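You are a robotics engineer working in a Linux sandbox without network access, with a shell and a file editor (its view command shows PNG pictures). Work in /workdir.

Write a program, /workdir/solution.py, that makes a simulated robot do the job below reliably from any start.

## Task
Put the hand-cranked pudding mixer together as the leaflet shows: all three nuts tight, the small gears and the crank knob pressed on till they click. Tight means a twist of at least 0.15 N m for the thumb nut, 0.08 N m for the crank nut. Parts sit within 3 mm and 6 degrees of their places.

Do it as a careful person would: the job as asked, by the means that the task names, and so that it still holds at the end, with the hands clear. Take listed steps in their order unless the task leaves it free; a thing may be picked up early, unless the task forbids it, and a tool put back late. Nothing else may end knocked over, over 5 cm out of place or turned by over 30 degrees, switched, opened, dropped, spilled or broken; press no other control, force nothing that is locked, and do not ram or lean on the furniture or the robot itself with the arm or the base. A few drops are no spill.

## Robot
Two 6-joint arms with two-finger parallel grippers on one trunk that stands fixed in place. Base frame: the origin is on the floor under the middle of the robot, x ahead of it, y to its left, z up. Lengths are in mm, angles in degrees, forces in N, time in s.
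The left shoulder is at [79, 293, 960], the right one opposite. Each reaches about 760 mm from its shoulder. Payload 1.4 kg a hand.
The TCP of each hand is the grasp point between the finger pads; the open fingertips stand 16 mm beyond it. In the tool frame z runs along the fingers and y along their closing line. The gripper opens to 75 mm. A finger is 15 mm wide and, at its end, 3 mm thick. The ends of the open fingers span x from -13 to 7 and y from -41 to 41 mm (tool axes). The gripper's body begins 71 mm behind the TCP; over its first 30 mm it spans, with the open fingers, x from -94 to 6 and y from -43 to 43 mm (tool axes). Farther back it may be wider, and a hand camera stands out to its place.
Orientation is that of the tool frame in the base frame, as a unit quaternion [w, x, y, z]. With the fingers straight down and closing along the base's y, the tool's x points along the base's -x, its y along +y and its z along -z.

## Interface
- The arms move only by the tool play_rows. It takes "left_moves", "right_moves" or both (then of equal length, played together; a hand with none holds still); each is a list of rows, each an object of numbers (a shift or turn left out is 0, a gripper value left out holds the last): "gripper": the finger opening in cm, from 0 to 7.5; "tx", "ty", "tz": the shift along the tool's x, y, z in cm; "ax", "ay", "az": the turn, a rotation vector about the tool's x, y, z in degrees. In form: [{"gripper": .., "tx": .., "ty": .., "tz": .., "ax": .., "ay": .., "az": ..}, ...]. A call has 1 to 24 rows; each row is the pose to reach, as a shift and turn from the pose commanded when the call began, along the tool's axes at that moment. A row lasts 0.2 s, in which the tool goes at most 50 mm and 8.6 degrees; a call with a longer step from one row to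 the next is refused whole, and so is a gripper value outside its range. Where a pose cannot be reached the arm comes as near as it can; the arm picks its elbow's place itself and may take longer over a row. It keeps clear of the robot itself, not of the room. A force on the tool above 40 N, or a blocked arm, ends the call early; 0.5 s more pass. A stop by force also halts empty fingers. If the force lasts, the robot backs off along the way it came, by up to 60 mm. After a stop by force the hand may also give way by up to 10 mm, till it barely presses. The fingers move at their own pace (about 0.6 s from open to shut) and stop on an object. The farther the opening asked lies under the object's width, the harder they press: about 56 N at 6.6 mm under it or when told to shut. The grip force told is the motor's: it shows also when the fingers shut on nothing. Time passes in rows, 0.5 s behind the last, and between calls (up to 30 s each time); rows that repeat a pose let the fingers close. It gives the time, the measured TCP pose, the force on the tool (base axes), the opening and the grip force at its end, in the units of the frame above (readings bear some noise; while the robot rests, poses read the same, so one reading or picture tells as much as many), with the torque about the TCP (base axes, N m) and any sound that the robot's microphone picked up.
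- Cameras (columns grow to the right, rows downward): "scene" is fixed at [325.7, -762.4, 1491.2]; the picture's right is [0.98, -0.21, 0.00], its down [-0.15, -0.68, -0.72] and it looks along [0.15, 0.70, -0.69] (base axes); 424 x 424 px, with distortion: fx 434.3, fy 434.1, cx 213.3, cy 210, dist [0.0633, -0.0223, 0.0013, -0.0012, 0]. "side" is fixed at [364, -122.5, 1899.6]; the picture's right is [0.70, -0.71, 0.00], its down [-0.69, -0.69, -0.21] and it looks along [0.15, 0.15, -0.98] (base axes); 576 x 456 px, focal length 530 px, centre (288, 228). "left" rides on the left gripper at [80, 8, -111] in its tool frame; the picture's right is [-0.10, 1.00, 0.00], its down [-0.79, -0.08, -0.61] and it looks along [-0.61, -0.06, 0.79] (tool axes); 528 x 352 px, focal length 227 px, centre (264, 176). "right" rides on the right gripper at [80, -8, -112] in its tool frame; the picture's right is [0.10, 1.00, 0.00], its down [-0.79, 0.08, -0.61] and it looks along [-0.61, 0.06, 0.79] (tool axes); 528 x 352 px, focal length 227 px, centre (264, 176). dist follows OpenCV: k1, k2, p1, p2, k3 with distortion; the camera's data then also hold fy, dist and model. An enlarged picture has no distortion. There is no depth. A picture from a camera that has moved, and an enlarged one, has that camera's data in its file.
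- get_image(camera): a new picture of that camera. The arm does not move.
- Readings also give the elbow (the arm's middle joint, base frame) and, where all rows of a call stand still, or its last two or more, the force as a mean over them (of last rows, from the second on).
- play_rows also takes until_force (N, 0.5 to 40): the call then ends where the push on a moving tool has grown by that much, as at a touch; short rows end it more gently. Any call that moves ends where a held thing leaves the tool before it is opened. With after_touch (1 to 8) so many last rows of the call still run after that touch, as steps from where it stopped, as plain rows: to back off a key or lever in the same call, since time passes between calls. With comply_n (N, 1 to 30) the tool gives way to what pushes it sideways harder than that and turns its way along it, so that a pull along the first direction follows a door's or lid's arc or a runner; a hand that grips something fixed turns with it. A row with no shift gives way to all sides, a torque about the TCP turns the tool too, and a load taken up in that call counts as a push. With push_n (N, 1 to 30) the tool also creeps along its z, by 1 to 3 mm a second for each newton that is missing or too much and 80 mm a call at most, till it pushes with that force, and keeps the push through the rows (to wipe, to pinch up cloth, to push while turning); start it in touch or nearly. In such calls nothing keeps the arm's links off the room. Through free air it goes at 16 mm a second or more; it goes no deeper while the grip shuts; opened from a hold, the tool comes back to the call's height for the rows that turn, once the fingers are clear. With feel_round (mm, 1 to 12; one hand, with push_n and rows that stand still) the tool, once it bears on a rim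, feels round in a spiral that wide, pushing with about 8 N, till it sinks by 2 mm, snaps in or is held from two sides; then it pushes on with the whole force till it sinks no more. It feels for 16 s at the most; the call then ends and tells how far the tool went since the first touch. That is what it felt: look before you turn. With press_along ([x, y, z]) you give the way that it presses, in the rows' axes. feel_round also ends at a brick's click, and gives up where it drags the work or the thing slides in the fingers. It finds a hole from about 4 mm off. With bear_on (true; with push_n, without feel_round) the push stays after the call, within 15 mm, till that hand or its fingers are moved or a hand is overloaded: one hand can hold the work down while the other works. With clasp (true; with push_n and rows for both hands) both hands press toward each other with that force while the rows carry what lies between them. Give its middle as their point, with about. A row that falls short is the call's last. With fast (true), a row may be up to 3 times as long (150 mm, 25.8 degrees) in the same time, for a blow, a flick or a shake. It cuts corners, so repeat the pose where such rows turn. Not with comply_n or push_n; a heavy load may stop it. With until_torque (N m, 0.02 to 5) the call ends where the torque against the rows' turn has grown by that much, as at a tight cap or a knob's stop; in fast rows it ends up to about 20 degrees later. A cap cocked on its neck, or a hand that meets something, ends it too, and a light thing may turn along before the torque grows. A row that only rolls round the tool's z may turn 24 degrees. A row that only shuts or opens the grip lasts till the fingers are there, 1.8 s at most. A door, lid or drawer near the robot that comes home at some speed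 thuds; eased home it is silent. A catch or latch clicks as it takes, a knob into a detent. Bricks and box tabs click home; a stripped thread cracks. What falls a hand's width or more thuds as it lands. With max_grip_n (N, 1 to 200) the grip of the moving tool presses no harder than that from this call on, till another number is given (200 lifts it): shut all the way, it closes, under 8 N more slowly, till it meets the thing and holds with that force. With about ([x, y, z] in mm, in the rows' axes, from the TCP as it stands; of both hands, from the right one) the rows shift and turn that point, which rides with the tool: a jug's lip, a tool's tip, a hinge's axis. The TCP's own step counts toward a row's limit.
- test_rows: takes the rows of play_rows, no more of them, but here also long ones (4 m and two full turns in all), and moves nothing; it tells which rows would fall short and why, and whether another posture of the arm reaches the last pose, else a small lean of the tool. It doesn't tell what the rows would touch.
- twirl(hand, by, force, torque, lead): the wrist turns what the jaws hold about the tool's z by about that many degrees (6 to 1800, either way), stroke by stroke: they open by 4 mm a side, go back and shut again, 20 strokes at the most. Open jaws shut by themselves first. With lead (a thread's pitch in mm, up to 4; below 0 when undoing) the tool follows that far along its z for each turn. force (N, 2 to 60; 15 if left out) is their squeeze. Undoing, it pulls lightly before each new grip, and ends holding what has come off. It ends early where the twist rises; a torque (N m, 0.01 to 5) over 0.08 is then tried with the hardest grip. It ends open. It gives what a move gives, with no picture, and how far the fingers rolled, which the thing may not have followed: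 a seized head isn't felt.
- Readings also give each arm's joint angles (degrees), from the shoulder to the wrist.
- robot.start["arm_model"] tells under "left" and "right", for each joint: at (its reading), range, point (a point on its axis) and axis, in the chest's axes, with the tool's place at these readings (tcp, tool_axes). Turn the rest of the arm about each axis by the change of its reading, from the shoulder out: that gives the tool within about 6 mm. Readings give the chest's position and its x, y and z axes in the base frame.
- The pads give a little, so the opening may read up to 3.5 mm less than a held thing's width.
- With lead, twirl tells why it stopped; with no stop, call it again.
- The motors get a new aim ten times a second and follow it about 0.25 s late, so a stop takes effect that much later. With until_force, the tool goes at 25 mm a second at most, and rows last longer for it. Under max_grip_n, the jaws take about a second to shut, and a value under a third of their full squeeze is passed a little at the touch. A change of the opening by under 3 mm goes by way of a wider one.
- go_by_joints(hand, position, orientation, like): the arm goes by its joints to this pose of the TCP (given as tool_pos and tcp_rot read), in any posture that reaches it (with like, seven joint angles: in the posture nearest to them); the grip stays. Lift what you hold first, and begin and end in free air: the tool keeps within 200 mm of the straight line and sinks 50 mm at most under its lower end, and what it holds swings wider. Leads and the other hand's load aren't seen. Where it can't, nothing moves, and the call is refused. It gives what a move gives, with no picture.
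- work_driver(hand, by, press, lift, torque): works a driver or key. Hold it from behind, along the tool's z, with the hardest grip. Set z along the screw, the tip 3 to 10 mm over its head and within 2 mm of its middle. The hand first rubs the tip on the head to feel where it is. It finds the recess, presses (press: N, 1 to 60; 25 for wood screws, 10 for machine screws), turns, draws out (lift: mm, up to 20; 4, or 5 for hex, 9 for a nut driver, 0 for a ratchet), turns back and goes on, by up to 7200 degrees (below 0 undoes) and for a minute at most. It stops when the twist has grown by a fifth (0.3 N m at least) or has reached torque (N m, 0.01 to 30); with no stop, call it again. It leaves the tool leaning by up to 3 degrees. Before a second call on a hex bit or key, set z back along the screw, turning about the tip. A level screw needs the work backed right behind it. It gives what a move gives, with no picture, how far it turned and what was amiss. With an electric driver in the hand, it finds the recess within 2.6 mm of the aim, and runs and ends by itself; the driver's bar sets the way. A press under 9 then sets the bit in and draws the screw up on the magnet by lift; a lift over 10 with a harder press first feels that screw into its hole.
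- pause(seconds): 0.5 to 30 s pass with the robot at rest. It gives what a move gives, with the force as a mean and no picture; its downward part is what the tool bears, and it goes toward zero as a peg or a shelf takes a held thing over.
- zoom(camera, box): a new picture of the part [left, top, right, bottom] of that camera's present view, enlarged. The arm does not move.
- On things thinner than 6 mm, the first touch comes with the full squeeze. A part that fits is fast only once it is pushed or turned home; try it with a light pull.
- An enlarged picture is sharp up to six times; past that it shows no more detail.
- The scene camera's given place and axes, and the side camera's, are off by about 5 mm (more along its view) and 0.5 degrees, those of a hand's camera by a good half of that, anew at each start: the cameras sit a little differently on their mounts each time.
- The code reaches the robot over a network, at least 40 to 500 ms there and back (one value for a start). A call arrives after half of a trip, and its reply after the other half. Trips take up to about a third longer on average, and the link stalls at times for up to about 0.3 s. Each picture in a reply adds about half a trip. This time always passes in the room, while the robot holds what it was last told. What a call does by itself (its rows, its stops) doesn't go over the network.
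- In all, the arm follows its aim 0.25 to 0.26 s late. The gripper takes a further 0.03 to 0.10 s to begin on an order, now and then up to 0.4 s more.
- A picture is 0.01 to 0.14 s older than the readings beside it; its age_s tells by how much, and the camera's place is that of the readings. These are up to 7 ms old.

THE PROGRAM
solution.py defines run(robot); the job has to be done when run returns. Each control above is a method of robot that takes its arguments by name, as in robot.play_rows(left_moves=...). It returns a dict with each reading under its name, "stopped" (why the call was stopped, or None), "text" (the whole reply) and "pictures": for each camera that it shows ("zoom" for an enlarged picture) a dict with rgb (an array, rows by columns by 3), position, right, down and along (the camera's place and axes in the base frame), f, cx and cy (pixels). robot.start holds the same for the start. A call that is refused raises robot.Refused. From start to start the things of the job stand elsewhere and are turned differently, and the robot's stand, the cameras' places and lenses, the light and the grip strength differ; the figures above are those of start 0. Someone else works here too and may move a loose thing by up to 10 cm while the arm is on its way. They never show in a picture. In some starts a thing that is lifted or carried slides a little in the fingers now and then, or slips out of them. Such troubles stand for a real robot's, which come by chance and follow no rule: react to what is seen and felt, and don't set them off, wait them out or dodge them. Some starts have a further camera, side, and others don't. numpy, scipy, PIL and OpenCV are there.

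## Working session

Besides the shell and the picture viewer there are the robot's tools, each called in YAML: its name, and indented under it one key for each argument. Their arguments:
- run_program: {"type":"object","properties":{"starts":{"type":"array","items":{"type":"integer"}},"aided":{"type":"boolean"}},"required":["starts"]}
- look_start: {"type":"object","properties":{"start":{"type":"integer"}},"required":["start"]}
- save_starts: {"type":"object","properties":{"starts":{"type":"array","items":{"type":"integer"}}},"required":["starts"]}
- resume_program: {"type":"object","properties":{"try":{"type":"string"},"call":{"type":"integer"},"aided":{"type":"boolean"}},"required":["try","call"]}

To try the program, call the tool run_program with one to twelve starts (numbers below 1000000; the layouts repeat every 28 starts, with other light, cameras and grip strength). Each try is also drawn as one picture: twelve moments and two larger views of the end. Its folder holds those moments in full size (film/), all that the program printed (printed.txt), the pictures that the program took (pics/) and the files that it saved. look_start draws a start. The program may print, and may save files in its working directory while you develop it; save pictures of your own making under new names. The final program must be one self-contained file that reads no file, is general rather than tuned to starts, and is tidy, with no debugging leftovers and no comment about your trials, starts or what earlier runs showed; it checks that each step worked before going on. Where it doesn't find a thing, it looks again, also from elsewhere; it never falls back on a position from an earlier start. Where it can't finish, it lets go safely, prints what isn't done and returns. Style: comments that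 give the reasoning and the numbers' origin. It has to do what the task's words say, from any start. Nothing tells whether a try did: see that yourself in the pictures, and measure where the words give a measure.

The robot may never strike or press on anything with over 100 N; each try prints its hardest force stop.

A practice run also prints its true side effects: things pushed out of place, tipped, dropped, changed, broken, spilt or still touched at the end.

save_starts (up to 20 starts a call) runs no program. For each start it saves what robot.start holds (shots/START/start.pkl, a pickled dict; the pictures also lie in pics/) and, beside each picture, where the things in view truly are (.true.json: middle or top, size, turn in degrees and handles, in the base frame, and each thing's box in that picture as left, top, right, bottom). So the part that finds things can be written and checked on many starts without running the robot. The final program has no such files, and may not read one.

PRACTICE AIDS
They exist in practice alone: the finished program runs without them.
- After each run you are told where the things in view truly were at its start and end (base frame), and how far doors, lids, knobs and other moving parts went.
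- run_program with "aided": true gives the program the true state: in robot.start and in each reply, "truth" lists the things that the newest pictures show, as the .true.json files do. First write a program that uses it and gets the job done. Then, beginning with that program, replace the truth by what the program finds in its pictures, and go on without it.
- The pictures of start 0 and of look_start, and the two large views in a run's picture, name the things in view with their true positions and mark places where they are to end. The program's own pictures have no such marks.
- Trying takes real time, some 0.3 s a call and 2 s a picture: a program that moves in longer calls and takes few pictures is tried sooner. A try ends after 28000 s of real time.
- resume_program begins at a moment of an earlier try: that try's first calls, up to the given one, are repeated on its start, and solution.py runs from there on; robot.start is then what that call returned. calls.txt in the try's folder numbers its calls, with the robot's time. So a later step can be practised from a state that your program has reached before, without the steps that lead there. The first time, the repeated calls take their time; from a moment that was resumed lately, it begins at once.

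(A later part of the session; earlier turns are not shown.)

```bash
cd /workdir && cat src/40_kin.py src/50_arm.py
```

```text
# ======================================================================================
# The arm's geometry
# ======================================================================================

DOWN = np.diag([-1.0, 1.0, -1.0])


def facing(yaw, tilt=0.0):
    """Tool axes: fingers down, camera behind them as seen along `yaw`, tipped forward by `tilt`."""
    return rot([0, 0, yaw]) @ rot([0, -tilt, 0]) @ DOWN


class Linkage:
    """Kinematics of one arm. Joints: base yaw, three pitches, wrist yaw and roll, with the
    signs of the right arm; the lengths are those of robot.start["arm_model"]."""

    UPPER, FORE, BEND = 264.0, math.hypot(245, 60), math.degrees(math.atan2(60, 245))
    HUB, WRIST, HAND, ASIDE = 20.0, 74.0, 166.3, 44.0
    # The joints' ranges; the elbow is kept from quite straight, where it could not be steered.
    LOW, HIGH = np.array([-148, -88, 19, -88, 2, -118.0]), np.array([148, 118, 175, 88, 178, 118.0])
    # The kg of each link that each joint bears: guesses, since the calibration scales the sag.
    BORNE = np.triu(np.tile([1.4, 1.0, 0.45, 0.4, 0.7], (6, 1)), -1)

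    def __init__(self, base):
        self.base = np.array(base, float)

    def chain(self, q):
        """The tool's pose, and a point on each joint's axis with that axis."""
        out, side = heading(q[0]), heading(q[0] + 90)

        def pitched(angle):
            return math.sin(math.radians(angle)) * out + math.cos(math.radians(angle)) * UP

        shoulder = self.base + self.HUB * out
        elbow = shoulder + self.UPPER * pitched(q[1])
        wrist = elbow + self.FORE * pitched(q[1] + q[2] - self.BEND)
        neck, across = pitched(q[1:4].sum()), pitched(q[1:4].sum() + 90)
        z = math.sin(math.radians(q[4])) * neck - math.cos(math.radians(q[4])) * side
        x = math.cos(math.radians(q[5])) * across + math.sin(math.radians(q[5])) * np.cross(z, across)
        knuckle = wrist + self.WRIST * neck
        T = pose(knuckle + self.HAND * z + self.ASIDE * x, np.c_[x, np.cross(z, x), z])
        return T, np.array([self.base, shoulder, elbow, wrist, knuckle, knuckle]), \
            np.array([UP, side, side, side, -across, z])

    def allows(self, q, spare):
        return bool((q > self.LOW + spare).all() and (q < self.HIGH - spare).all())

    def joints(self, T, nearest=False):
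        """Joint angles for a tool pose; beyond the stretched arm None, or the nearest."""
        x, z = T[:3, 0], T[:3, 2]
        knuckle = T[:3, 3] - self.HAND * z - self.ASIDE * x - self.base
        yaw = math.degrees(math.atan2(knuckle[1], knuckle[0]))
        out, side = heading(yaw), heading(yaw + 90)
        neck = unit(z - (z @ side) * side)
        pitch = math.degrees(math.atan2(neck @ out, neck[2])) % 360
        across = np.cross(side, neck)
        wrist = knuckle - self.WRIST * neck - self.HUB * out
        cosine = (wrist @ wrist - self.UPPER ** 2 - self.FORE ** 2) / (2 * self.UPPER * self.FORE)
        if abs(cosine) > 1 and not nearest:
            return None
        cosine = np.clip(cosine, -1, 1)
        bend = math.acos(cosine)
        shoulder = math.degrees(math.atan2(wrist @ out, wrist[2])
                                - math.atan2(self.FORE * math.sin(bend), self.UPPER + self.FORE * cosine))
        elbow = math.degrees(bend) + self.BEND
        return np.array([yaw, shoulder, elbow, pitch - shoulder - elbow,
                         math.degrees(math.acos(np.clip(-z @ side, -1, 1))),
                         math.degrees(math.atan2(x @ np.cross(z, across), x @ across))])

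    def weight(self, q):
        """Gravity's torque on each joint in N m."""
        T, points, axes = self.chain(q)
        places = [(points[1] + points[2]) / 2, (points[2] + points[3]) / 2, points[4],
                  points[5] + 35 * axes[5], apply(T, [-self.ASIDE, 0, -95])]
        moments = self.BORNE @ places - self.BORNE.sum(1)[:, None] * points
        return 0.00981 * (moments[:, 0] * axes[:, 1] - moments[:, 1] * axes[:, 0])


# ======================================================================================
# An arm: where it truly is by its readings, its moves and its camera
# ======================================================================================

class Trouble(Exception):
    """A step did not go as it should."""


def between(A, B, pace):
    """Even steps from pose A to pose B, each of at most `pace` mm and 7.4 degrees: the 24 rows of
    a call then stay under half a turn."""
    step = gap(B, A)
    count = max(1, math.ceil(max(norm(step[:3]) / pace, norm(step[3:]) / 7.4)))
    return [nudged(A, step * (k + 1) / count) for k in range(count)]


class Arm:
    """Poses are true ones in the table's frame, unless they are called `read` or `aim`."""

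    # What lies between readings and truth: shift (mm) and tilt of the arm's base, the joints'
    # offsets, their sag per N m of gravity, a turn of the tool (degrees). The first row is the
    # usual value on this type of arm, the second how much it varies.
    USUAL = np.array([0, 0, 0, 0, -0.8, 0, 0, 0, 0, 0, 0, 0, 0, 0.03, 0.02, 0.3, 0.85, 0, 0, 0, 0.0])
    VARIES = np.array([12, 6, 5, 0.3, 0.35, 0.01, 0.7, 0.7, 1, 3, 2.5, 3.5, 0.01, 0.02, 0.08, 0.12, 0.3, 0.01,
                       0.15, 0.1, 0.01])
    PLAY = np.array([0.11, 0.05, 0.04, 0.04, 0.06, 0.06])       # slack in the joints, degrees

    def __init__(self, robot, name):
        self.robot, self.name = robot, name
        model, chest = robot.start["arm_model"][name], np.round(robot.start["chest position"])
        self.linkage = Linkage(chest + [*model["point"][0][:2], model["point"][1][2]])
        self.side = 1 if name == "left" else -1
        self.errors = self.USUAL.copy()
        self.take(robot.start)
        self.aim, self.lag, self.tries, self.adrift = self.read, np.zeros(6), 0, False
        self.told_mounts = [inv(self.read) @ camera_pose(robot.start["pictures"][name])]
        self.mount = self.told_mount = self.told_mounts[0]      # the camera in the tool's frame
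        self.camera = View(robot.start["pictures"][name])
        self.held = self.hold = self.grip = None        # the thing in the fingers, its pose there, the Grip
        self.clicked = False

    def take(self, reply):
        w, x, y, z = reply[self.name + "_tcp_rot"]
        self.read = pose(reply[self.name + "_tool_pos"], Rotation.from_quat([x, y, z, w]).as_matrix())
        self.opening = reply[self.name + "_grip_width"]
        self.force = np.array(reply[self.name + "_contact_force"], float)
        self.reply = reply

    def call(self, control, **arguments):
        try:
            self.take(getattr(self.robot, control)(**arguments))
        except self.robot.Refused as refusal:
            raise Trouble(f"the robot refused a move: {refusal}") from None
        self.clicked |= bool(re.search(r"heard.*(snap|click)", self.reply["text"]))
        return self.reply

    # ---- readings and truth ----

    def base_error(self):
        return nudged(pose(self.linkage.base), self.errors[:6]) @ pose(-self.linkage.base)

    def model(self, q, point=None):
        """The true pose at the joint readings q. Given a point that rides with the tool, also
        how it shifts and turns with each of the errors."""
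        weight = self.linkage.weight(q)
        T, points, axes = self.linkage.chain(q + self.errors[6:12] + self.errors[12:18] * weight)
        B = self.base_error()
        T = B @ T @ pose(R=rot(self.errors[18:]))
        if point is None:
            return T
        points = np.r_[[B[:3] @ [*self.linkage.base, 1]] * 3, apply(B, points), [T[:3, 3]] * 3]
        axes = np.r_[np.eye(3), axes @ B[:3, :3].T, T[:3, :3].T]
        turns = np.c_[np.radians(np.cross(axes, point - points)), axes].T
        return T, np.c_[np.eye(6)[:, :3], turns[:, :9], turns[:, 3:9] * weight, turns[:, 9:]]

    def truly(self, read):
        return self.model(self.linkage.joints(read, nearest=True))

    @property
    def T(self):
        return self.truly(self.read)

    def joints_for(self, T, spare=2.0):
        """The joint readings at which the tool is truly at T; None if it can't get there."""
        q = self.linkage.joints(inv(self.base_error()) @ T @ pose(R=rot(-self.errors[18:])))
        if q is None:
            return None
        read = q - self.errors[6:12] - self.errors[12:18] * self.linkage.weight(q)
        return read if self.linkage.allows(q, spare) and self.linkage.allows(read, spare) else None

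    def reading_for(self, T):
        q = self.joints_for(T, spare=0.0)
        if q is None:
            raise Trouble(f"the {self.name} arm can't reach {T[:3, 3].round()}")
        return self.linkage.chain(q)[0]

    # ---- moves ----

    def play(self, aims, opening=None, after=0, **options):
        """Play poses (as read) as rows, with that opening `after` so many of them. Returns why the
        robot stopped early, if it did."""
        for first in range(0, len(aims), 24):
            rows = []
            for aim in aims[first:first + 24]:
                step = inv(self.aim) @ aim
                numbers = np.r_[step[:3, 3] / 10, rot_vector(step)].round(4).tolist()
                rows.append(dict(zip(("tx", "ty", "tz", "ax", "ay", "az"), numbers)))
                if opening is not None and first + len(rows) > after:
                    rows[-1]["gripper"] = float(opening) / 10
            reply = self.call("play_rows", **{self.name + "_moves": rows}, **options)
            stopped = reply["stopped"]
            if "as far as the arm can" in reply["text"] or norm(gap(aim, self.read)[:3]) > 45:
                stopped = stopped or "a row fell short"
            # After a stop, or when the robot has steered by itself, only the reading tells the aim.
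            self.aim = aim
            if stopped or "push_n" in options:
                self.aim, self.lag, self.tries, self.adrift = self.read, np.zeros(6), 0, True
            if stopped:
                return stopped
        return None

    def settle(self):
        """In free air the tool rests on its aim, which a load at the last stop may have hidden."""
        if self.adrift:
            self.aim, self.lag, self.tries, self.adrift = self.read, np.zeros(6), 0, False

    def line(self, aim, pace=30.0):
        """Rows from the present aim straight to another, `pace` mm or 7.4 degrees at a time."""
        return between(self.aim, aim, pace)

    def follow(self, legs, opening=None, paces=(25, 44, 25)):
        """Go along lists of joint readings, waiting a row after each so as not to cut the corner.
        The fingers move only once the first leg has taken them clear."""
        self.settle()
        aims, self.lag, self.tries, ends = [self.aim], np.zeros(6), 0, []
        for leg, pace in zip(legs, paces):
            poses = [self.linkage.chain(q)[0] for q in leg]
            if len(between(poses[0], poses[-1], 1.0)) > 1 or leg is legs[-1]:
                for T, after in zip(poses, poses[1:] + [None]):
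                    if after is None or len(between(aims[-1], after, pace)) > 1:
                        aims += between(aims[-1], T, pace)
                aims.append(aims[-1])
            ends.append(len(aims) - 1)
        stopped = self.play(aims[1:], opening, ends[0])
        if stopped:
            raise Trouble(f"the {self.name} arm was stopped on its way: {stopped}")

    def aim_for(self, T):
        return nudged(self.reading_for(T), -self.lag)

    def move(self, T, pace=30.0, opening=None, **options):
        return self.play(self.line(self.aim_for(T), pace), opening, **options)

    def approach(self, T, times=1, away=np.zeros(3)):
        """Come down on pose T from just above and aside.

        Friction and play leave the tool a few millimetres off its aim, but always by the same
        `lag`, give or take half a millimetre, when it comes the same way. So each try improves
        the mean of that lag, and the move may go on straight down without a swerve."""
        self.settle()
        aside = unit(np.cross(UP, T[:3, 3] - self.linkage.base))
        aside = away + (aside if aside @ away >= 0 else -aside)
        for _ in range(times):
            aim = self.aim_for(T)
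            via = shifted(aim, 5 * UP + 2.5 * aside)
            stopped = self.play(self.line(via, 12) + [via, shifted(aim, 2.5 * UP), aim])
            if stopped:
                raise Trouble(f"the {self.name} arm was stopped: {stopped}")
            self.tries += 1
            self.lag = self.lag + (gap(self.read, aim) - self.lag) / min(self.tries, 4)

    def rest(self, seconds=0.5):
        self.call("pause", seconds=seconds)

    # ---- the camera ----

    def cover(self):
        """What rides with the camera and hides its view."""
        back = inv(self.mount)
        hand = [(finger_shape(self.opening, edges=False), back)]
        return hand + ([(self.held.shape, back @ self.hold)] if self.held else [])

    def close_up(self, points, margin):
        """A view enlarged round the points, with `margin` mm to spare."""
        self.camera.T = self.T @ self.mount
        return self.picture(self.camera.frame(points, margin))

    def overview(self):
        """The two upper quarters of the picture, which the fingers leave free, at twice the size."""
        width, height = (self.camera.size // 2).tolist()
        return [self.picture([left, 0, left + width, height]) for left in (0, width)]

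    def picture(self, box=None):
        if box is None:
            picture = self.robot.get_image(camera=self.name)["pictures"][self.name]
        else:
            picture = self.robot.zoom(camera=self.name, box=box)["pictures"]["zoom"]
        # The arm creeps after a move, and the picture's own data tell where to.
        self.told_camera = camera_pose(picture)
        self.read = self.told_camera @ inv(self.told_mount)
        return View(picture, self.T @ self.mount, self.cover())

    def compare_mount(self):
        """Straight after a picture at rest: learn where the readings put the camera on the tool."""
        self.rest()
        self.told_mounts.append(inv(self.read) @ self.told_camera)
        steps = [gap(T, self.told_mounts[0]) for T in self.told_mounts]
        self.told_mount = nudged(self.told_mounts[0], np.median(steps, 0))

    def find_mount(self, views):
        """The camera sits some millimetres off its told place; the open fingers show by how much."""
        views = [view.moved(self.told_mount) for view in views]
        fingers, spread = finger_shape(self.opening), [3, 3, 3.5, 0.25, 0.25, 0.25]
        fits = [fit(views, fingers, pose([x, y, 0]), spread, reach=3, anchor=np.eye(4))
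                for x in (-4, 0, 4) for y in (-4, 0, 4)]
        best = max(fits, key=lambda found: found.score)
        self.mount = inv(best.T) @ self.told_mount
        return best.score


def calibrate(arms, sightings, T):
    """Fit the arms' errors, and the pose T of one upright thing, to sightings of that thing.

    A sighting is (arm, joint readings, the thing's pose in the camera's frame, its covariance
    there). Returns the thing's pose and how many standard deviations each sighting is off."""
    size = len(Arm.USUAL)
    weights = np.ones(len(sightings))
    for _ in range(6):
        H = np.diag(np.r_[np.tile(Arm.VARIES ** -2, len(arms)), 1e-4, 1e-4, 1e-4])
        b = H @ np.r_[np.concatenate([Arm.USUAL - arm.errors for arm in arms]), 0, 0, 0]
        misfits = []
        for (arm, q, seen, covariance), weight in zip(sightings, weights):
            tool, rates = arm.model(q, T[:3, 3])
            camera = tool @ arm.mount
            turn, slack = np.kron(np.eye(2), camera[:3, :3]), rates[:, 6:12] * Arm.PLAY
            info = np.linalg.inv(turn @ covariance @ turn.T + slack @ slack.T)
            J = np.zeros((6, len(b)))
            J[:, arms.index(arm) * size:][:, :size] = rates
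            J[:, -3:] = -np.eye(6)[:, [0, 1, 5]]
            miss = gap(T, camera @ seen)
            H += weight * J.T @ info @ J
            b += weight * J.T @ info @ miss
            misfits.append(math.sqrt(miss @ info @ miss / 6))
        step = np.linalg.solve(H, b)
        for k, arm in enumerate(arms):
            arm.errors = arm.errors + step[k * size:][:size]
        T = nudged(T, np.r_[step[-3:-1], 0, 0, 0, step[-1]])
        if norm(step) < 3:      # once it has closed in, let outliers count less
            weights = 1 / (1 + (np.array(misfits) / 2.5) ** 2)
    return T, misfits
```

```bash
cd /workdir && cat src/60_room.py src/65_plan.py
```

```text
# ======================================================================================
# Keeping clear: a height map of the table, and ways and viewpoints over it
# ======================================================================================

class Relief:
    """Heights of the things on the table, over a `level` that holds wherever nothing is known."""

    CELL, CORNER, CELLS = 2.0, np.array([0, -1000]), np.array([500, 1000])

    def __init__(self, things=(), level=TABLE):
        self.heights = {0: np.full(self.CELLS, level, np.float32)}
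        solids = [apply(thing.T, corners) for thing in things for corners in thing.shape.hulls]
        for corners in sorted(solids, key=lambda corners: corners[:, 2].max()):
            outline = cv2.convexHull(self.cells(corners)[:, ::-1].astype(np.int32))
            cv2.fillConvexPoly(self.heights[0], outline, max(level, float(corners[:, 2].max())))

    def cells(self, points):
        return np.clip(np.round((points[..., :2] - self.CORNER) / self.CELL), 0, self.CELLS - 1).astype(int)

    def under(self, points, beside=0):
        """The greatest height within `beside` mm of each point."""
        if beside not in self.heights:
            width = 2 * round(beside / self.CELL) + 1
            disc = cv2.getStructuringElement(cv2.MORPH_ELLIPSE, (width, width))
            self.heights[beside] = cv2.dilate(self.heights[0], disc)
        cells = self.cells(points)
        return self.heights[beside][cells[..., 0], cells[..., 1]]

    def room(self, points, beside):
        """The least height of the points over what lies within `beside` mm of them."""
        return float((points[..., 2] - self.under(points, beside)).min())


def in_own_way(arm, points):
    """Whether a hand there comes too near the robot's stand, its trunk or the arm's own foot.

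    The numbers bound the poses that test_rows turns down."""
    x, y, z = points.T
    foot = np.hypot(x - arm.linkage.base[0], y - arm.linkage.base[1]) < 95
    return bool((((z < 875) & (x < 205)) | foot | ((y * arm.side < 150) & (x < 130))).any())


def body_of(arm, opening=None):
    """Points on the hand and what it holds, in the tool's frame."""
    points = hand_points(round(arm.opening if opening is None else opening), arm.side)
    return np.r_[points, apply(arm.hold, arm.held.kind.points)] if arm.held else points


def straight(arm, A, B):
    """Joint readings along the straight line from pose A to pose B; None if it leaves the reach."""
    step = gap(B, A)
    count = math.ceil(max(norm(step[:3]) / 6, norm(step[3:]) / 2, 1))
    path = [arm.joints_for(nudged(A, step * k / count), spare=0.0) for k in range(count + 1)]
    return None if any(q is None for q in path) else path


def swing(a, b):
    """Joint readings from a to b, all joints moving evenly."""
    return list(np.linspace(a, b, math.ceil(np.abs(b - a).max() / 1.2) + 2))


def raised(arm, T, height):
    """Pose T lifted to that height, and drawn in toward the arm's base as far as its reach asks."""
    inward = unit((arm.linkage.base - T[:3, 3]) * [1, 1, 0])
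    lift = max(height - T[2, 3], 0.0)
    for share in (0, 0.15, 0.3, 0.6, 1.0):
        high = shifted(T, lift * (UP + share * inward))
        if arm.joints_for(high, spare=0.5) is not None:
            return high
    return T


def way_to(arm, T, relief, margin, opening=None, least=0.0):
    """Three legs of joint readings that lead to pose T: up, across and down. The hand crosses as low
    as the margin allows, but above the height `least`.

    Leaving and arriving, the hand may be nearer than the margin, but no nearer than it ends up."""
    start, body = arm.T, body_of(arm, max(arm.opening, opening or 0))

    def room(path, beside, floor=0.0):
        places = [apply(arm.model(q), body) for q in path[::3] + path[-1:]]
        if any(in_own_way(arm, points) for points in places[1:-1]):
            return -math.inf
        return min(min(relief.room(points, beside), points[:, 2].min() - floor) for points in places)

    # Where the even swing passes too near the robot, a stop halfway with the elbow opened helps.
    for bulge in (0, 25):
        for height in [-1000] + [max(start[2, 3], T[2, 3]) + more for more in (0, 20, 45, 80, 120, 180, 250)]:
            up, down = straight(arm, start, raised(arm, start, height)), straight(arm, raised(arm, T, height), T)
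            if up is None:      # at the very edge of the reach
                up = [arm.linkage.joints(arm.read, nearest=True)]
            if down is None:
                continue
            halfway = (up[-1] + down[0]) / 2 + bulge * np.array([0, 0.5, -1, 0.3, 0, 0])
            across = swing(up[-1], halfway) + swing(halfway, down[0])
            if (arm.linkage.allows(halfway, 0) and room(across, 14, least - margin) > margin
                    and room(up, 2) > min(room(up[:1], 2) - 1, 4) and room(down, 2) > min(room(down[-1:], 2) - 1, 4)):
                return up, across, down
    raise Trouble(f"the {arm.name} arm has no clear way to {T[:3, 3].round()}")


def viewpoints(arm, point, distances, relief, margin, furthest):
    """Clear poses, as (pose, joints, turn, tilt), whose camera sees the point past the fingertips.

    No part of the hand goes beyond x = `furthest`, behind which the leaflet stands."""
    out = point - arm.linkage.base
    body, found = body_of(arm), []
    for distance in distances:
        # The fingers hide the lower half of the picture; this ray is the middle of the upper half.
        seen = arm.mount[:3, 3] + distance * np.array([-0.34, 0, 0.94])
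        for turn in (0, -25, 25, -50, 50, -75, 75, -100, 100):
            for tilt in (0, -15, 15, 30, 45):
                R = facing(math.degrees(math.atan2(out[1], out[0])) + turn, tilt)
                T = pose(point - R @ seen, R)
                q = arm.joints_for(T, spare=6.0)
                # Nearer than 220 mm to the trunk, or far across it, the other arm would be in the way.
                if q is not None and T[0, 3] > 220 and -75 < q[0] * arm.side < 80:
                    points = apply(T, body)
                    if relief.room(points, 14) > margin and points[:, 0].max() < furthest and not in_own_way(arm, points):
                        found.append((T, q, turn, tilt))
    return found


# ======================================================================================
# Planning: which hand takes a part how, so that it can also put it where it belongs
# ======================================================================================

class Grip:
    """A way to hold a part. hold: its pose in the tool's frame; gape: the opening next to it."""

    def __init__(self, kind, handle, turn, tilt, spare=14.0):
        point, self.width, _ = kind.handles[handle]
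        self.kind, self.handle, self.tilt, self.gape = kind, handle, tilt, min(self.width + spare, 75.0)
        self.cost = abs(tilt) / 12 + 2.5 * (handle > 0) + 2 * (spare < 14)
        # A fingertip is a wedge whose end spans x = -4 to 6 at z = 15 to 16. The handle's upright
        # line leaves by that end, and one of these corners is the lowest point.
        R = facing(turn, tilt)
        tip = np.array([1 + 2.5 * math.sin(math.radians(tilt)), 0, 15])
        drop = -((np.array([[5.8, 0, 16], [-3, 0, 16]]) - tip) @ R[2]).min()
        self.hold = inv(pose(point + drop * UP - R @ tip, R))
        # How high over its grip the hand waits: clear of a low part, and round a tall one's tip.
        self.rise = min(kind.height - point[2] + 14, 30.0)

    def holds(self, opening):
        """Whether the fingers have shut on the handle; their pads give by up to 3.5 mm."""
        return self.width - 4.5 < opening < self.width + 2


@functools.lru_cache(None)
def grips_of(kind, makeshift):
    """The grips in which the hand is clear of the part itself. Beyond 56 degrees of tilt the
    camera hangs lower than any part."""
    tilts = (0, 10, 20, 30, 38, 45, 50, 53, 56)
    if makeshift:
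        grips = [Grip(kind, handle, turn + more, tilt, 7.0) for handle, (_, _, turns) in enumerate(kind.handles)
                 for turn in turns for more in ((0, 7.5) if turns is ANY else (0,)) for tilt in (-24, -12) + tilts]
    else:
        grips = [Grip(kind, 0, turn, tilt) for turn in kind.handles[0][2] for tilt in tilts]
    thing = Thing(kind, upright([500, 0, TABLE]))
    relief = Relief([thing], 0)
    return [grip for grip in grips
            if relief.room(apply(thing.T @ inv(grip.hold), hand_points(round(grip.width + 16), 1)), 0) > 1]


def hover_over(arm, T, rise):
    """Where the hand waits and looks before it goes to pose T round a part: `rise` mm higher,
    and drawn back along the fingers if it must be."""
    for back in (0.0, 0.5, 1.0):
        way = (1 - back) * UP - back * T[:3, 2]
        hover = shifted(T, rise * way / way[2])
        if arm.joints_for(shifted(hover, 6 * UP)) is not None:
            return hover
    return None


def strain(arm, T, opening, relief):
    """How awkward a pose of the hand is: 0 if not at all, None if it is out of the question."""
    q = arm.joints_for(T, spare=2.5)
    if q is None or not -80 < q[0] * arm.side < 85:
        return None
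    hand = hand_points(round(opening), arm.side)
    points, tips = apply(T, hand), hand[:, 2] > -25
    if relief.room(points[tips], 0) < 1 or relief.room(points[~tips], 6) < 3 or in_own_way(arm, points):
        return None
    cramped = sum(relief.room(points[tips], beside) < 1 or relief.room(points[~tips], 2 * beside + 4) < 7
                  for beside in (2, 4, 8))
    spare = min((q - arm.linkage.LOW).min(), (arm.linkage.HIGH - q).min())
    return 1.2 * cramped + max(0, 12 - spare) / 4 + abs(q[5]) / 200


class Move:
    """An arm takes a part in a grip and brings it to the pose `goal`."""

    def __init__(self, cost, arm, grip, goal=None):
        self.cost, self.arm, self.grip, self.goal = cost, arm, grip, goal


def takings(arms, kind, T, relief, makeshift=False):
    """The ways to take a part that stands at T, best first; the relief is that of all else."""
    found = []
    for arm in arms:
        for grip in grips_of(kind, makeshift):
            tool = T @ inv(grip.hold)
            cost = strain(arm, tool, grip.gape, relief)
            if cost is not None:
                hover = hover_over(arm, tool, grip.rise)
                if hover is not None and strain(arm, hover, grip.gape, relief) is not None:
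                    found.append(Move(cost + grip.cost, arm, grip))
    return sorted(found, key=lambda move: move.cost)


def bringing(takes, goals, rise, relief):
    """The best of those ways that also brings the part down on one of the goals from `rise` mm above."""
    best, tried = None, set()
    for take in takes:
        if best and best.cost <= take.cost:
            break
        if take.grip.kind.spins is ANY:       # then all headings of the hand come to the same
            if (take.arm, take.grip.tilt) in tried:
                continue
            tried.add((take.arm, take.grip.tilt))
        for goal in goals:
            tool = goal @ inv(take.grip.hold)
            cost = strain(take.arm, tool, take.grip.gape, relief)
            if cost is not None and (not best or take.cost + cost < best.cost):
                if take.arm.joints_for(shifted(tool, rise * UP)) is not None:
                    best = Move(take.cost + cost, take.arm, take.grip, goal)
    return best


def spun(seats, spins):
    return [seat @ upright([0, 0, 0], spin) for seat in seats for spin in spins]


def reach_of(arms, point):
    """The arm that is nearest to a point, and its distance as seen from above."""
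    return min(((norm((point - arm.linkage.base)[:2]), arm) for arm in arms), key=lambda pair: pair[0])[::-1]


def rim_grips():
    """Poses of the tool, in the bowl's frame, with a finger on either side of its wall.

    The wall leans out by 12 degrees, and its middle is at radius 90 where the fingertips come."""
    return [upright([0, 0, 0], round_by) @ pose([90, 0, 73], rot([0, 11.9, 0]) @ facing(flip, tilt)) @ pose([-1, 0, -15])
            for round_by in range(0, 360, 15) if 40 < round_by % 180 < 140 for flip in (90, -90) for tilt in (0, 15)]


def slide_poses(A, B):
    step = gap(B, A)
    count = math.ceil(max(norm(step[:3]) / 15, abs(step[5]) / 7, 1))
    return [nudged(A, step * k / count) for k in range(count + 1)]


def swept_by(poses, things):
    """Those of the things that the bowl would touch, or come to stand too near to, on its slide.

    Low things only meet its foot; but where it ends, the hand must be able to reach them."""
    middles = np.array([T[:2, 3] for T in poses])
    ears = np.array([apply(T, [way * STUD, 0, 0])[:2] for T in poses for way in (-1, 1)])
    found = []
    for thing in things:
        points = apply(thing.T, thing.kind.rim)[:, None, :2]
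        from_middle = np.linalg.norm(points - middles, axis=2)
        if thing.kind.handles:
            tall = thing.kind.height > 60
            near = from_middle.min() < (108 if tall else 97) or from_middle[:, -1].min() < 112
            near |= tall and np.linalg.norm(points - ears, axis=2).min() < 38
            near &= from_middle[:, 1:].min() < from_middle[:, 0].min() + 1 or tall
        else:
            near = from_middle[:, 1:].min() < min(88, from_middle[:, 0].min())
        if near:
            found.append(thing)
    return found
```

```bash
cd /workdir && cat src/68_detect.py src/70_sight.py
```

```text
# ======================================================================================
# Where in some views a kind of thing may stand
# ======================================================================================

@functools.lru_cache(None)
def usual_outline(kind, azimuth, slant):
    """The edges, about the kind's middle, that show from a camera's usual distance in that direction.

    Their weights are dealt into columns by the way they run in the picture: a mere line then
    agrees with one column only."""
    R = rot([0, 0, azimuth]) @ rot([0, slant, 0])
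    eye = kind.middle + 330 * R @ UP
    points, tangents, weights = kind.shape.edges(eye)
    shown = np.flatnonzero(~kind.shape.hides(eye, points))
    ways = np.round(np.arctan2(tangents @ R[:, 1], tangents @ R[:, 0]) / (math.pi / 4)) % 4
    columns = [shown[ways[shown] == way] for way in range(4)]
    columns = [some for some in columns if weights[some].sum() > 0.05 * weights[shown].sum()]
    rows = [some[np.linspace(0, len(some) - 1, 64 // len(columns)).astype(int)] for some in columns]
    dealt = np.kron(np.eye(len(rows)), np.ones((len(rows[0]), 1)))
    rows = np.concatenate(rows)
    return points[rows] - kind.middle, tangents[rows], dealt * weights[rows, None]


def standing_out(view, middles, kind):
    """How much (0 to 1) a squat part there would differ in colour from all round it, the same way."""
    scales = view.f / view.local(middles)[:, 2]
    image = np.log(view.blurred(2.5) + 12)
    pixels, rays = view.pixels(middles)[:, None], scales[:, None, None] * ring(1, 12)
    inner = sample(image, pixels + 0.55 * kind.extent * rays)
    outer = sample(image, pixels + (math.hypot(kind.extent, kind.height / 2) + 5) * rays)
    steps = inner - outer
    steps -= 0.6 * steps.mean(2, keepdims=True)     # shadows alter the brightness, and hardly the hue
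    alike = np.sort((steps * unit(steps.mean(1, keepdims=True))).sum(2), 1)[:, 2].clip(0)
    return alike / (alike + 0.25)


def guesses(views, kind, area, floors, known, count):
    """The upright poses within the area (x0, x1, y0, y1) whose outlines agree best with what the
    known (shape, pose) things leave unexplained in the views."""
    step = float(np.clip(kind.extent / 8, 2.5, 10))
    turns = math.ceil(math.radians(kind.period) * kind.extent / step / 1.5) if kind.period > 60 else 1
    yaws = np.arange(turns) * kind.period / turns
    xs, ys = np.arange(area[0], area[1], step), np.arange(area[2], area[3], step)
    places = np.stack(np.meshgrid(xs, ys, [0.0], indexing="ij"), -1).reshape(-1, 3)
    places[:, 2] = floors.under(places)
    total, weight = np.zeros((turns, len(xs), len(ys)), np.float32), np.zeros(len(places))
    for view in views:
        view, middles = view.without(known), places + kind.height / 2 * UP
        sights = view.eye - middles
        slants = np.degrees(np.arccos(unit(sights)[:, 2]))
        shown, near = np.zeros(len(places)), np.flatnonzero(slants < 62)
        for aside in at_height(ring(0.6 * kind.extent, 5), 0):
            u, v = view.pixels(middles[near] + aside).T
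            inside = (u >= 0) & (u < view.size[0]) & (v >= 0) & (v < view.size[1])
            shown[near[inside]] += view.free[v[inside].astype(int), u[inside].astype(int)] / 5
        shown = shown > (0.5 if kind.extent < 60 else 0.3)
        # Places that are seen from nearly the same direction share one outline.
        azimuths = np.degrees(np.arctan2(sights[:, 1], sights[:, 0]))
        groups = np.round(np.c_[azimuths / 20, slants / 12]).astype(int)
        scores = np.zeros((turns, len(places)), np.float32)
        for azimuth, slant in np.unique(groups[shown], axis=0):
            members = np.flatnonzero(shown & (groups == (azimuth, slant)).all(1))
            for k, yaw in enumerate(yaws):
                poses = np.tile(upright([0, 0, 0], yaw), (len(members), 1, 1))
                poses[:, :3, 3] = places[members]
                edges = usual_outline(kind, round(azimuth - yaw / 20) % 18 * 20, int(slant) * 12)
                shares = view.agreement(edges, poses, 0.6 * step)
                scores[k, members] = np.exp(np.log(np.maximum(shares, 0.02)).mean(1))
        if kind.period <= 60 and shown.any():
            scores[0, shown] += 0.5 * standing_out(view, middles[shown], kind)
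        # The views disagree by some millimetres, so each may have its best place a little aside.
        width = 2 * round(3.5 / step) + 1
        total += maximum_filter(scores.reshape(total.shape), (1, width, width))
        weight += maximum_filter(shown.reshape(total.shape[1:]), width).ravel()
    total = total.reshape(turns, -1)
    poses = np.tile(np.eye(4), (len(places), 1, 1))
    poses[:, :3, 3], poses[:, :3, :3] = places, np.array([rot([0, 0, yaw]) for yaw in yaws])[total.argmax(0)]
    best = peaks(poses, total.max(0) / (weight + 0.7), count, max(12.0, 0.15 * kind.extent))
    return [T @ pose(-kind.middle) for T, _ in best]


def overlap(a, b):
    """Whether two things can't both be there. Anything may stand on a tray."""
    if (a.kind is TRAY) != (b.kind is TRAY) or norm((a.T - b.T)[:2, 3]) > 400:
        return False
    outlines = [apply(thing.T, thing.kind.rim)[:, :2].astype(np.float32) for thing in (a, b)]
    outlines = [cv2.convexHull(outline) for outline in outlines]
    return cv2.intersectConvexConvex(*outlines)[0] > 0.25 * min(map(cv2.contourArea, outlines))


# ======================================================================================
# Finding the things
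# ======================================================================================

class Lookout:
    """Knows where the things are, by looking at them."""

    def __init__(self, robot):
        self.robot = robot
        self.arms = [Arm(robot, "left"), Arm(robot, "right")]
        self.things, self.bowl = [], None
        self.mounted = []       # the parts that are on the bowl, and go where it goes
        self.middle = None      # where the bowl first stood
        self.furthest = 700.0   # the leaflet stands behind this x
        self.last_seen = None   # where the part that went missing was
        self.busy = None        # the arm that is not parked

    def relief(self, but=()):
        # What has not been found may stand anywhere, and on a tray.
        level = TABLE + max([kind.height + 8 for kind in self.missing() if kind.handles], default=0)
        return Relief([thing for thing in self.things if thing not in but], level)

    def loose(self):
        return [thing for thing in self.things if thing.kind.handles and thing not in self.mounted]

    def go(self, arm, T, opening=None):
        for other in self.arms:
            if other is not arm:
                self.park(other)
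        self.busy = arm
        # Loose things may have been moved unseen, so on a long way an empty hand clears them all.
        tallest = max([thing.kind.height + 10 for thing in self.loose()], default=0)
        least = TABLE + tallest if not arm.held and norm((T - arm.T)[:2, 3]) > 50 else 0.0
        arm.follow(way_to(arm, T, self.relief([arm.held]), 15, opening, least), opening)

    def park(self, arm):
        """Out to the side and high up, clear of the other arm and of the cameras' view."""
        T = pose(arm.linkage.base + [150, 190 * arm.side, 30], facing(50 * arm.side))
        if norm(arm.T[:3, 3] - T[:3, 3]) > 60:
            arm.follow(way_to(arm, T, self.relief([arm.held]), 15))

    def bowl_guesses(self, views):
        """Likely places of the bowl: green patches with its round outline."""
        poses = poses_at(np.arange(250, 850, 6), np.arange(-600, 600, 6), [TABLE], [0])
        scores = np.zeros(len(poses))
        for view in views:
            points, tangents, weights = view.outline(self.bowl.shape, upright([550, 0, TABLE]))
            wall = np.abs(np.hypot(points[:, 0], points[:, 1]) - 84) < 12
            red, green, blue = view.blurred(1.5).transpose(2, 0, 1) + 10
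            mint = ((green > 1.08 * red) & (green > blue)).astype(np.float32)
            mint = cv2.GaussianBlur(mint, (0, 0), 40 * view.scale([550, 0, TABLE]))
            share = sample(mint, view.pixels(poses[:, :3, 3] + 55 * UP))
            outline = view.agreement((points[wall], tangents[wall], weights[wall]), poses, 4, 80)
            scores = np.maximum(scores, (outline + 0.5 * share) * view.shows(poses[:, :3, 3] + 55 * UP))
        return [T for T, _ in peaks(poses, scores, 3, 80)]

    def sight_bowl(self, view, yaw_known):
        """Fit the bowl in a view whose direction may be 9 degrees off."""
        shape, fits = self.bowl.shape, []
        yaws = [0] if yaw_known else range(0, 180, 10)
        swings = np.array([view.T @ pose(R=rot([x, y, 0])) @ inv(view.T)
                           for x in np.arange(-9, 9.1, 0.6) for y in np.arange(-9, 9.1, 0.6)])
        for yaw in yaws:
            T = self.bowl.T @ upright([0, 0, 0], yaw)
            scores = view.agreement(view.outline(shape, T), swings @ T, 2.5)
            fits += [(score, T) for T, score in peaks(swings @ T, scores, 2, 4)]
        fits = [fit([view], shape, T, [20, 20, 20, 4, 4, 6], reach=reach)
                for _, T in sorted(fits, key=lambda pair: -pair[0])[:4] for reach in (4, 9)]
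        best = max(fits, key=lambda found: found.score)
        # The rim's two edges are 3.7 mm apart, and a fit can take one for the other.
        tries = [fit([view], shape, shifted(best.T, 3 * way * axis), [20, 20, 20, 4, 4, 6], reach=2)
                 for axis in view.T[:3, :3].T for way in (-1, 1)]
        return max(tries + [best], key=lambda found: found.score)

    def learn_arms(self):
        """Find the bowl, and learn the arms' errors by seeing it from postures that differ a lot."""
        for arm in self.arms:
            self.park(arm)
        fixed = [View(self.robot.get_image(camera=name)["pictures"][name])
                 for name in ("scene", "side") if name in self.robot.start["pictures"]]
        self.bowl = Thing(BOWL, upright([550, 0, TABLE]))
        guesses, sightings = self.bowl_guesses(fixed), []
        self.bowl.T = guesses.pop(0)
        for arm in sorted(self.arms, key=lambda arm: norm(arm.linkage.base - self.bowl.T[:3, 3])):
            used, pictures, seen = [], [], 0
            while seen < 6:
                if len(used) > 14:
                    raise Trouble(f"the {arm.name} hand's camera does not find the bowl")
                middle = self.bowl.T[:3, 3] + 50 * UP
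                options = viewpoints(arm, middle, (300, 380), self.relief(), 15, middle[0] + 100)
                if used:
                    T, q, _, _ = max(options, key=lambda o: min(norm((o[1] - q) * [2, 1, 1, 1, 1, 0.5]) for q in used))
                else:
                    T, q, _, _ = min(options, key=lambda o: abs(o[2]) + abs(o[3] - 15))
                used.append(q)
                self.go(arm, T, 75)
                view = arm.picture()
                pictures.append(view)
                found = self.sight_bowl(view, bool(sightings))
                if found.score > 0.45:
                    close = arm.close_up(apply(found.T, self.bowl.shape.corners), 6)
                    arm.compare_mount()
                    found = fit([close], self.bowl.shape, close.T @ inv(view.T) @ found.T, [10, 10, 10, 3, 3, 3])
                    view = close
                debug("cal", arm.name, q.round(), round(found.score, 2), found.T[:3, 3].round(1))
                if found.score < 0.55:
                    if not sightings and guesses:
                        self.bowl.T, used = guesses.pop(0), []
                    continue
                if not sightings:
                    self.bowl.T = upright([*found.T[:2, 3], TABLE], yaw_of(found.T))
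                turn = np.kron(np.eye(2), view.T[:3, :3])
                # Neighbouring edge samples err alike, so a fit is less sure than its sum says.
                covariance = 9 * np.linalg.inv(turn.T @ found.info @ turn + 0.01 * np.eye(6))
                q = arm.linkage.joints(view.told @ inv(arm.told_mount), nearest=True)
                sightings.append((arm, q, inv(view.T) @ found.T, covariance))
                seen += 1
                if seen in (1, 6):
                    score = arm.find_mount(pictures)
                    debug("mount", round(score, 2), gap(arm.mount, arm.told_mount).round(2))
                self.bowl.T, misfits = calibrate(self.arms, sightings, self.bowl.T)
            debug(arm.errors.round(2), np.round(misfits, 1), self.bowl.T[:3, 3].round(1))
        self.things.append(self.bowl)
        self.middle = self.bowl.T[:3, 3]
        self.furthest = self.middle[0] + 100

    # ---- the table ----

    def missing(self):
        return [kind for kind in (BOWL, TRAY, TUBE) + PARTS
                if sum(thing.kind is kind for thing in self.things) < kind.count]

    def lose(self, thing):
        """The thing is not where it was thought to be."""
        self.things = [other for other in self.things if other is not thing]
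        self.mounted = [other for other in self.mounted if other is not thing]
        self.last_seen = apply(thing.T, thing.kind.middle)

    def look_from_above(self, point, turn=0.0, distances=(300, 360, 430), arm=None):
        """Bring a hand's camera over a point, turned about so from the arm. Returns the arm, if it can."""
        arm = arm or reach_of(self.arms, point)[0]
        options = viewpoints(arm, point, distances, self.relief([arm.held]), 15, self.furthest)
        if not options:
            return None
        self.go(arm, min(options, key=lambda option: abs(option[2] - turn) + 3 * abs(option[3])
                         + norm((option[0] @ arm.mount)[:3, 3] - point))[0])
        return arm

    def confirm(self, views, kind, T):
        """Fit a guessed thing in each of the views that show it. Its score is halfway between their
        mean and their best, since something that is not yet known may hide it in some."""
        outline = apply(T, kind.rim + kind.height / 2 * UP)
        middle, small = outline.mean(0), kind.extent < 60
        views = [view for view in views if unit(view.eye - middle)[2] > 0.45
                 and view.shows(outline, self.blockers(view, middle)).mean() > (0.6 if small else 0.3)]
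        fits = [self.search(view, Thing(kind, T), max(7.0, kind.extent / 10), 45 if kind.period <= 90 else 12)
                for view in views]
        best, scores = max(fits + [Fit(T)], key=lambda found: found.score), [found.score for found in fits]
        if not small:       # one view may show no more of it than a straight edge
            best = fit(views, kind.shape, best.T, [8, 8, 1, 0.3, 0.3, 3], reach=4)
        return Fit(upright([*best.T[:2, 3], T[2, 3]], yaw_of(best.T)), (max(scores + [0]) + sum(scores) / (len(scores) + 0.2)) / 2)

    def recognise(self, views, area, sure):
        """Add the missing things that the views show. The large ones go first: they give the
        height at which the small ones stand, and their edges are then no longer taken for others."""
        for kinds in ((TRAY,), (LID, COVER, BRIDGE), PARTS + (TUBE,)):
            floors = Relief([thing for thing in self.things if thing.kind is TRAY])
            known = [(thing.shape, thing.T) for thing in self.things]
            # A tray is nearly square, so each guess of one is also tried the other way round.
            found = [(self.confirm(views, kind, T), kind) for kind in self.missing() if kind in kinds
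                     for T in spun(guesses(views, kind, area, floors, known, 24), (0, 90)[:1 + (kind is TRAY)])]
            for best, kind in sorted(found, key=lambda pair: -pair[0].score):
                thing = Thing(kind, best.T)
                if best.score > 0.35 and not any(overlap(thing, other) for other in self.things):
                    debug("  seen", kind.name, round(best.score, 2), best.T[:3, 3].round(), round(yaw_of(best.T)), "" if kind in self.missing() else "SPARE")
                if best.score > sure and kind in self.missing() and not any(overlap(thing, other) for other in self.things):
                    self.things.append(thing)

    def find_missing(self):
        """Look round where a part was last seen, then all over the table, then again from other sides."""
        # The table reaches about 600 mm to either side of where the bowl first stood, and 330 mm to the front.
        table = [self.middle + [x, y, 0] for k, y in enumerate((320, 120, -60, -240, -440))
                 for x in (-210, -100, 10, 120)[::1 if k % 2 else -1]]
        area = self.middle[[0, 0, 1, 1]] + [-330, 260, -620, 560]
        rounds = [([point + [0, aside, 0] for point in table], turn, area, sure)
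                  for aside, turn, sure in ((0, 0, 0.5), (90, 50, 0.47), (-70, -50, 0.42))]
        if self.last_seen is not None:
            x, y, _ = self.last_seen
            near = [np.array([x + 75 * k, y, TABLE]) for k in (-1, 0, 1)]
            rounds[:0] = [(near, turn, [x - 170, x + 170, y - 170, y + 170], 0.55) for turn in (0, 50)]
        views = []
        for points, turn, area, sure in rounds:
            if not any(kind.handles for kind in self.missing()):
                return
            for point in points:
                arm = self.look_from_above(point, turn)
                views += arm.overview() if arm else []
            self.recognise(views, area, sure)
        lost = [kind.name for kind in self.missing() if kind.handles]
        if lost:
            raise Trouble("not to be found: " + ", ".join(lost))

    # ---- close looks ----

    def blockers(self, view, point, but=()):
        """The (shape, pose) of the things that may stand between the camera and a point."""
        found, sight = [], (point - view.eye)[:2]
        for thing in self.things:
            if thing not in but and not any(thing is arm.held for arm in self.arms):
                offset = (thing.T[:3, 3] - view.eye)[:2]
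                nearest = sight * np.clip(offset @ sight / (sight @ sight), 0, 1)
                if norm(offset - nearest) < np.abs(thing.shape.corners[:, :2]).max() + 70:
                    found.append((thing.shape, thing.T))
        return found

    def search(self, view, thing, radius, swing=12.0):
        """The best fit of a standing thing within `radius` mm and `swing` degrees of its pose."""
        x, y, z = thing.T[:3, 3]
        blockers = self.blockers(view, thing.T[:3, 3], [thing])
        extent = np.abs(thing.shape.corners[:, :2]).max()
        swing, step = min(swing, thing.kind.period / 2), max(1.0, radius / 12)
        steps = np.arange(-radius, radius + 0.1, step)
        yaws = np.linspace(-swing, swing, 2 * math.ceil(math.radians(swing) * extent / step / 1.5) + 1)
        poses = poses_at(x + steps, y + steps, [z], yaw_of(thing.T) + yaws)
        level = upright([x, y, z], yaw_of(thing.T))
        scores = view.agreement(view.outline(thing.shape, level, blockers), poses, 0.7 * step)
        spread = [4, 4, 1.2, 0.4, 0.4, 6 if thing.kind.period else 0.01]
        fits = [fit([view], thing.shape, T, spread, blockers, reach=1.5 * step) for T, _ in peaks(poses, scores, 2, 3)]
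        return max(fits + [Fit(thing.T)], key=lambda found: found.score)

    def look_at(self, arm, thing, radius=7.0):
        """A close look at a standing thing from where the hand is."""
        view = arm.close_up(apply(thing.T, thing.shape.corners), radius + 2)
        found = self.search(view, thing, radius)
        debug("look", thing.kind.name, round(found.score, 2), gap(found.T, thing.T))
        if found.score > 0.45:
            thing.T = found.T
        return found.score > 0.45

    def mixer(self):
        """The bowl with what is on it, as one shape. The beaters are loose, and are left out."""
        back = inv(self.bowl.T)
        return Group([(thing.shape, back @ thing.T) for thing in [self.bowl] + self.mounted if thing.kind is not BEATER])

    def shift_mixer(self, T):
        for thing in self.mounted:
            thing.T = T @ inv(self.bowl.T) @ thing.T
        self.bowl.T = T

    def sight_mixer(self, views, reach=4.0):
        level = upright([*self.bowl.T[:2, 3], TABLE], yaw_of(self.bowl.T))
        found = fit(views, self.mixer(), self.bowl.T, [5, 5, 2, 0.5, 0.5, 3], reach=reach, anchor=level)
        debug("mixer", round(found.score, 2), gap(found.T, self.bowl.T), found.T[2, 3].round(1))
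        good = found.score > 0.38 and abs(found.T[2, 3] - TABLE) < 8 and lean_of(found.T) < 3
        if good:
            self.shift_mixer(found.T)
        return good

    def find_mixer(self):
        """Look at the mixer from above, and search for it if it has moved. Returns the arm that looks."""
        for turn, distance in ((0, 230), (0, 330), (50, 380), (-50, 380)):
            arm = self.look_from_above(self.bowl.T[:3, 3] + 80 * UP, turn, (distance, distance + 60),
                                       self.busy if self.busy.held else None)
            if arm:
                view, before = arm.picture(), self.bowl.T
                if self.sight_mixer([view], 6):
                    return arm
                # The ears look the same either way round; the nearer way keeps the seats' names.
                self.shift_mixer(self.search(view, self.bowl, 120, 90).T)
                self.shift_mixer(self.search(view, self.bowl, 12, 15).T)
                if self.sight_mixer([view], 6):
                    return arm
                self.shift_mixer(before)
        raise Trouble("the bowl is not to be found")

    def sight_held(self, arm, view):
        """Measure how the part lies in the fingers. It can only slide and turn in the plane between them."""
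        view, shape = view.moved(arm.mount), arm.held.shape
        fingers = [(finger_shape(arm.opening + 1.6, edges=False), np.eye(4))]
        spread = [1, 1, 1, 2, 2, 2]
        best = fit([view], shape, arm.hold, spread, fingers)
        pads, poses = pose([0, 0, 10]), []
        for turn in np.arange(-32, 33, 4):
            turned = pads @ pose(R=rot([0, turn, 0])) @ inv(pads) @ arm.hold
            poses.append(poses_at(np.arange(-12, 13, 2), [0], np.arange(-10, 21, 2), [0]) @ turned)
        poses = np.concatenate(poses)
        scores = view.agreement(view.outline(shape, arm.hold, fingers), poses, 1.2)
        for T, _ in peaks(poses, scores, 3, 3):
            slid = fit([view], shape, T, [3, 1, 3, 2, 4, 4], fingers, 3)
            slid = fit([view], shape, slid.T, spread, fingers)
            if slid.score > best.score + 0.05:
                best = slid
        debug("held", round(best.score, 2), gap(best.T, arm.hold), arm.opening)
        if best.score > 0.4:
            arm.hold = best.T
        return best.score > 0.4
```

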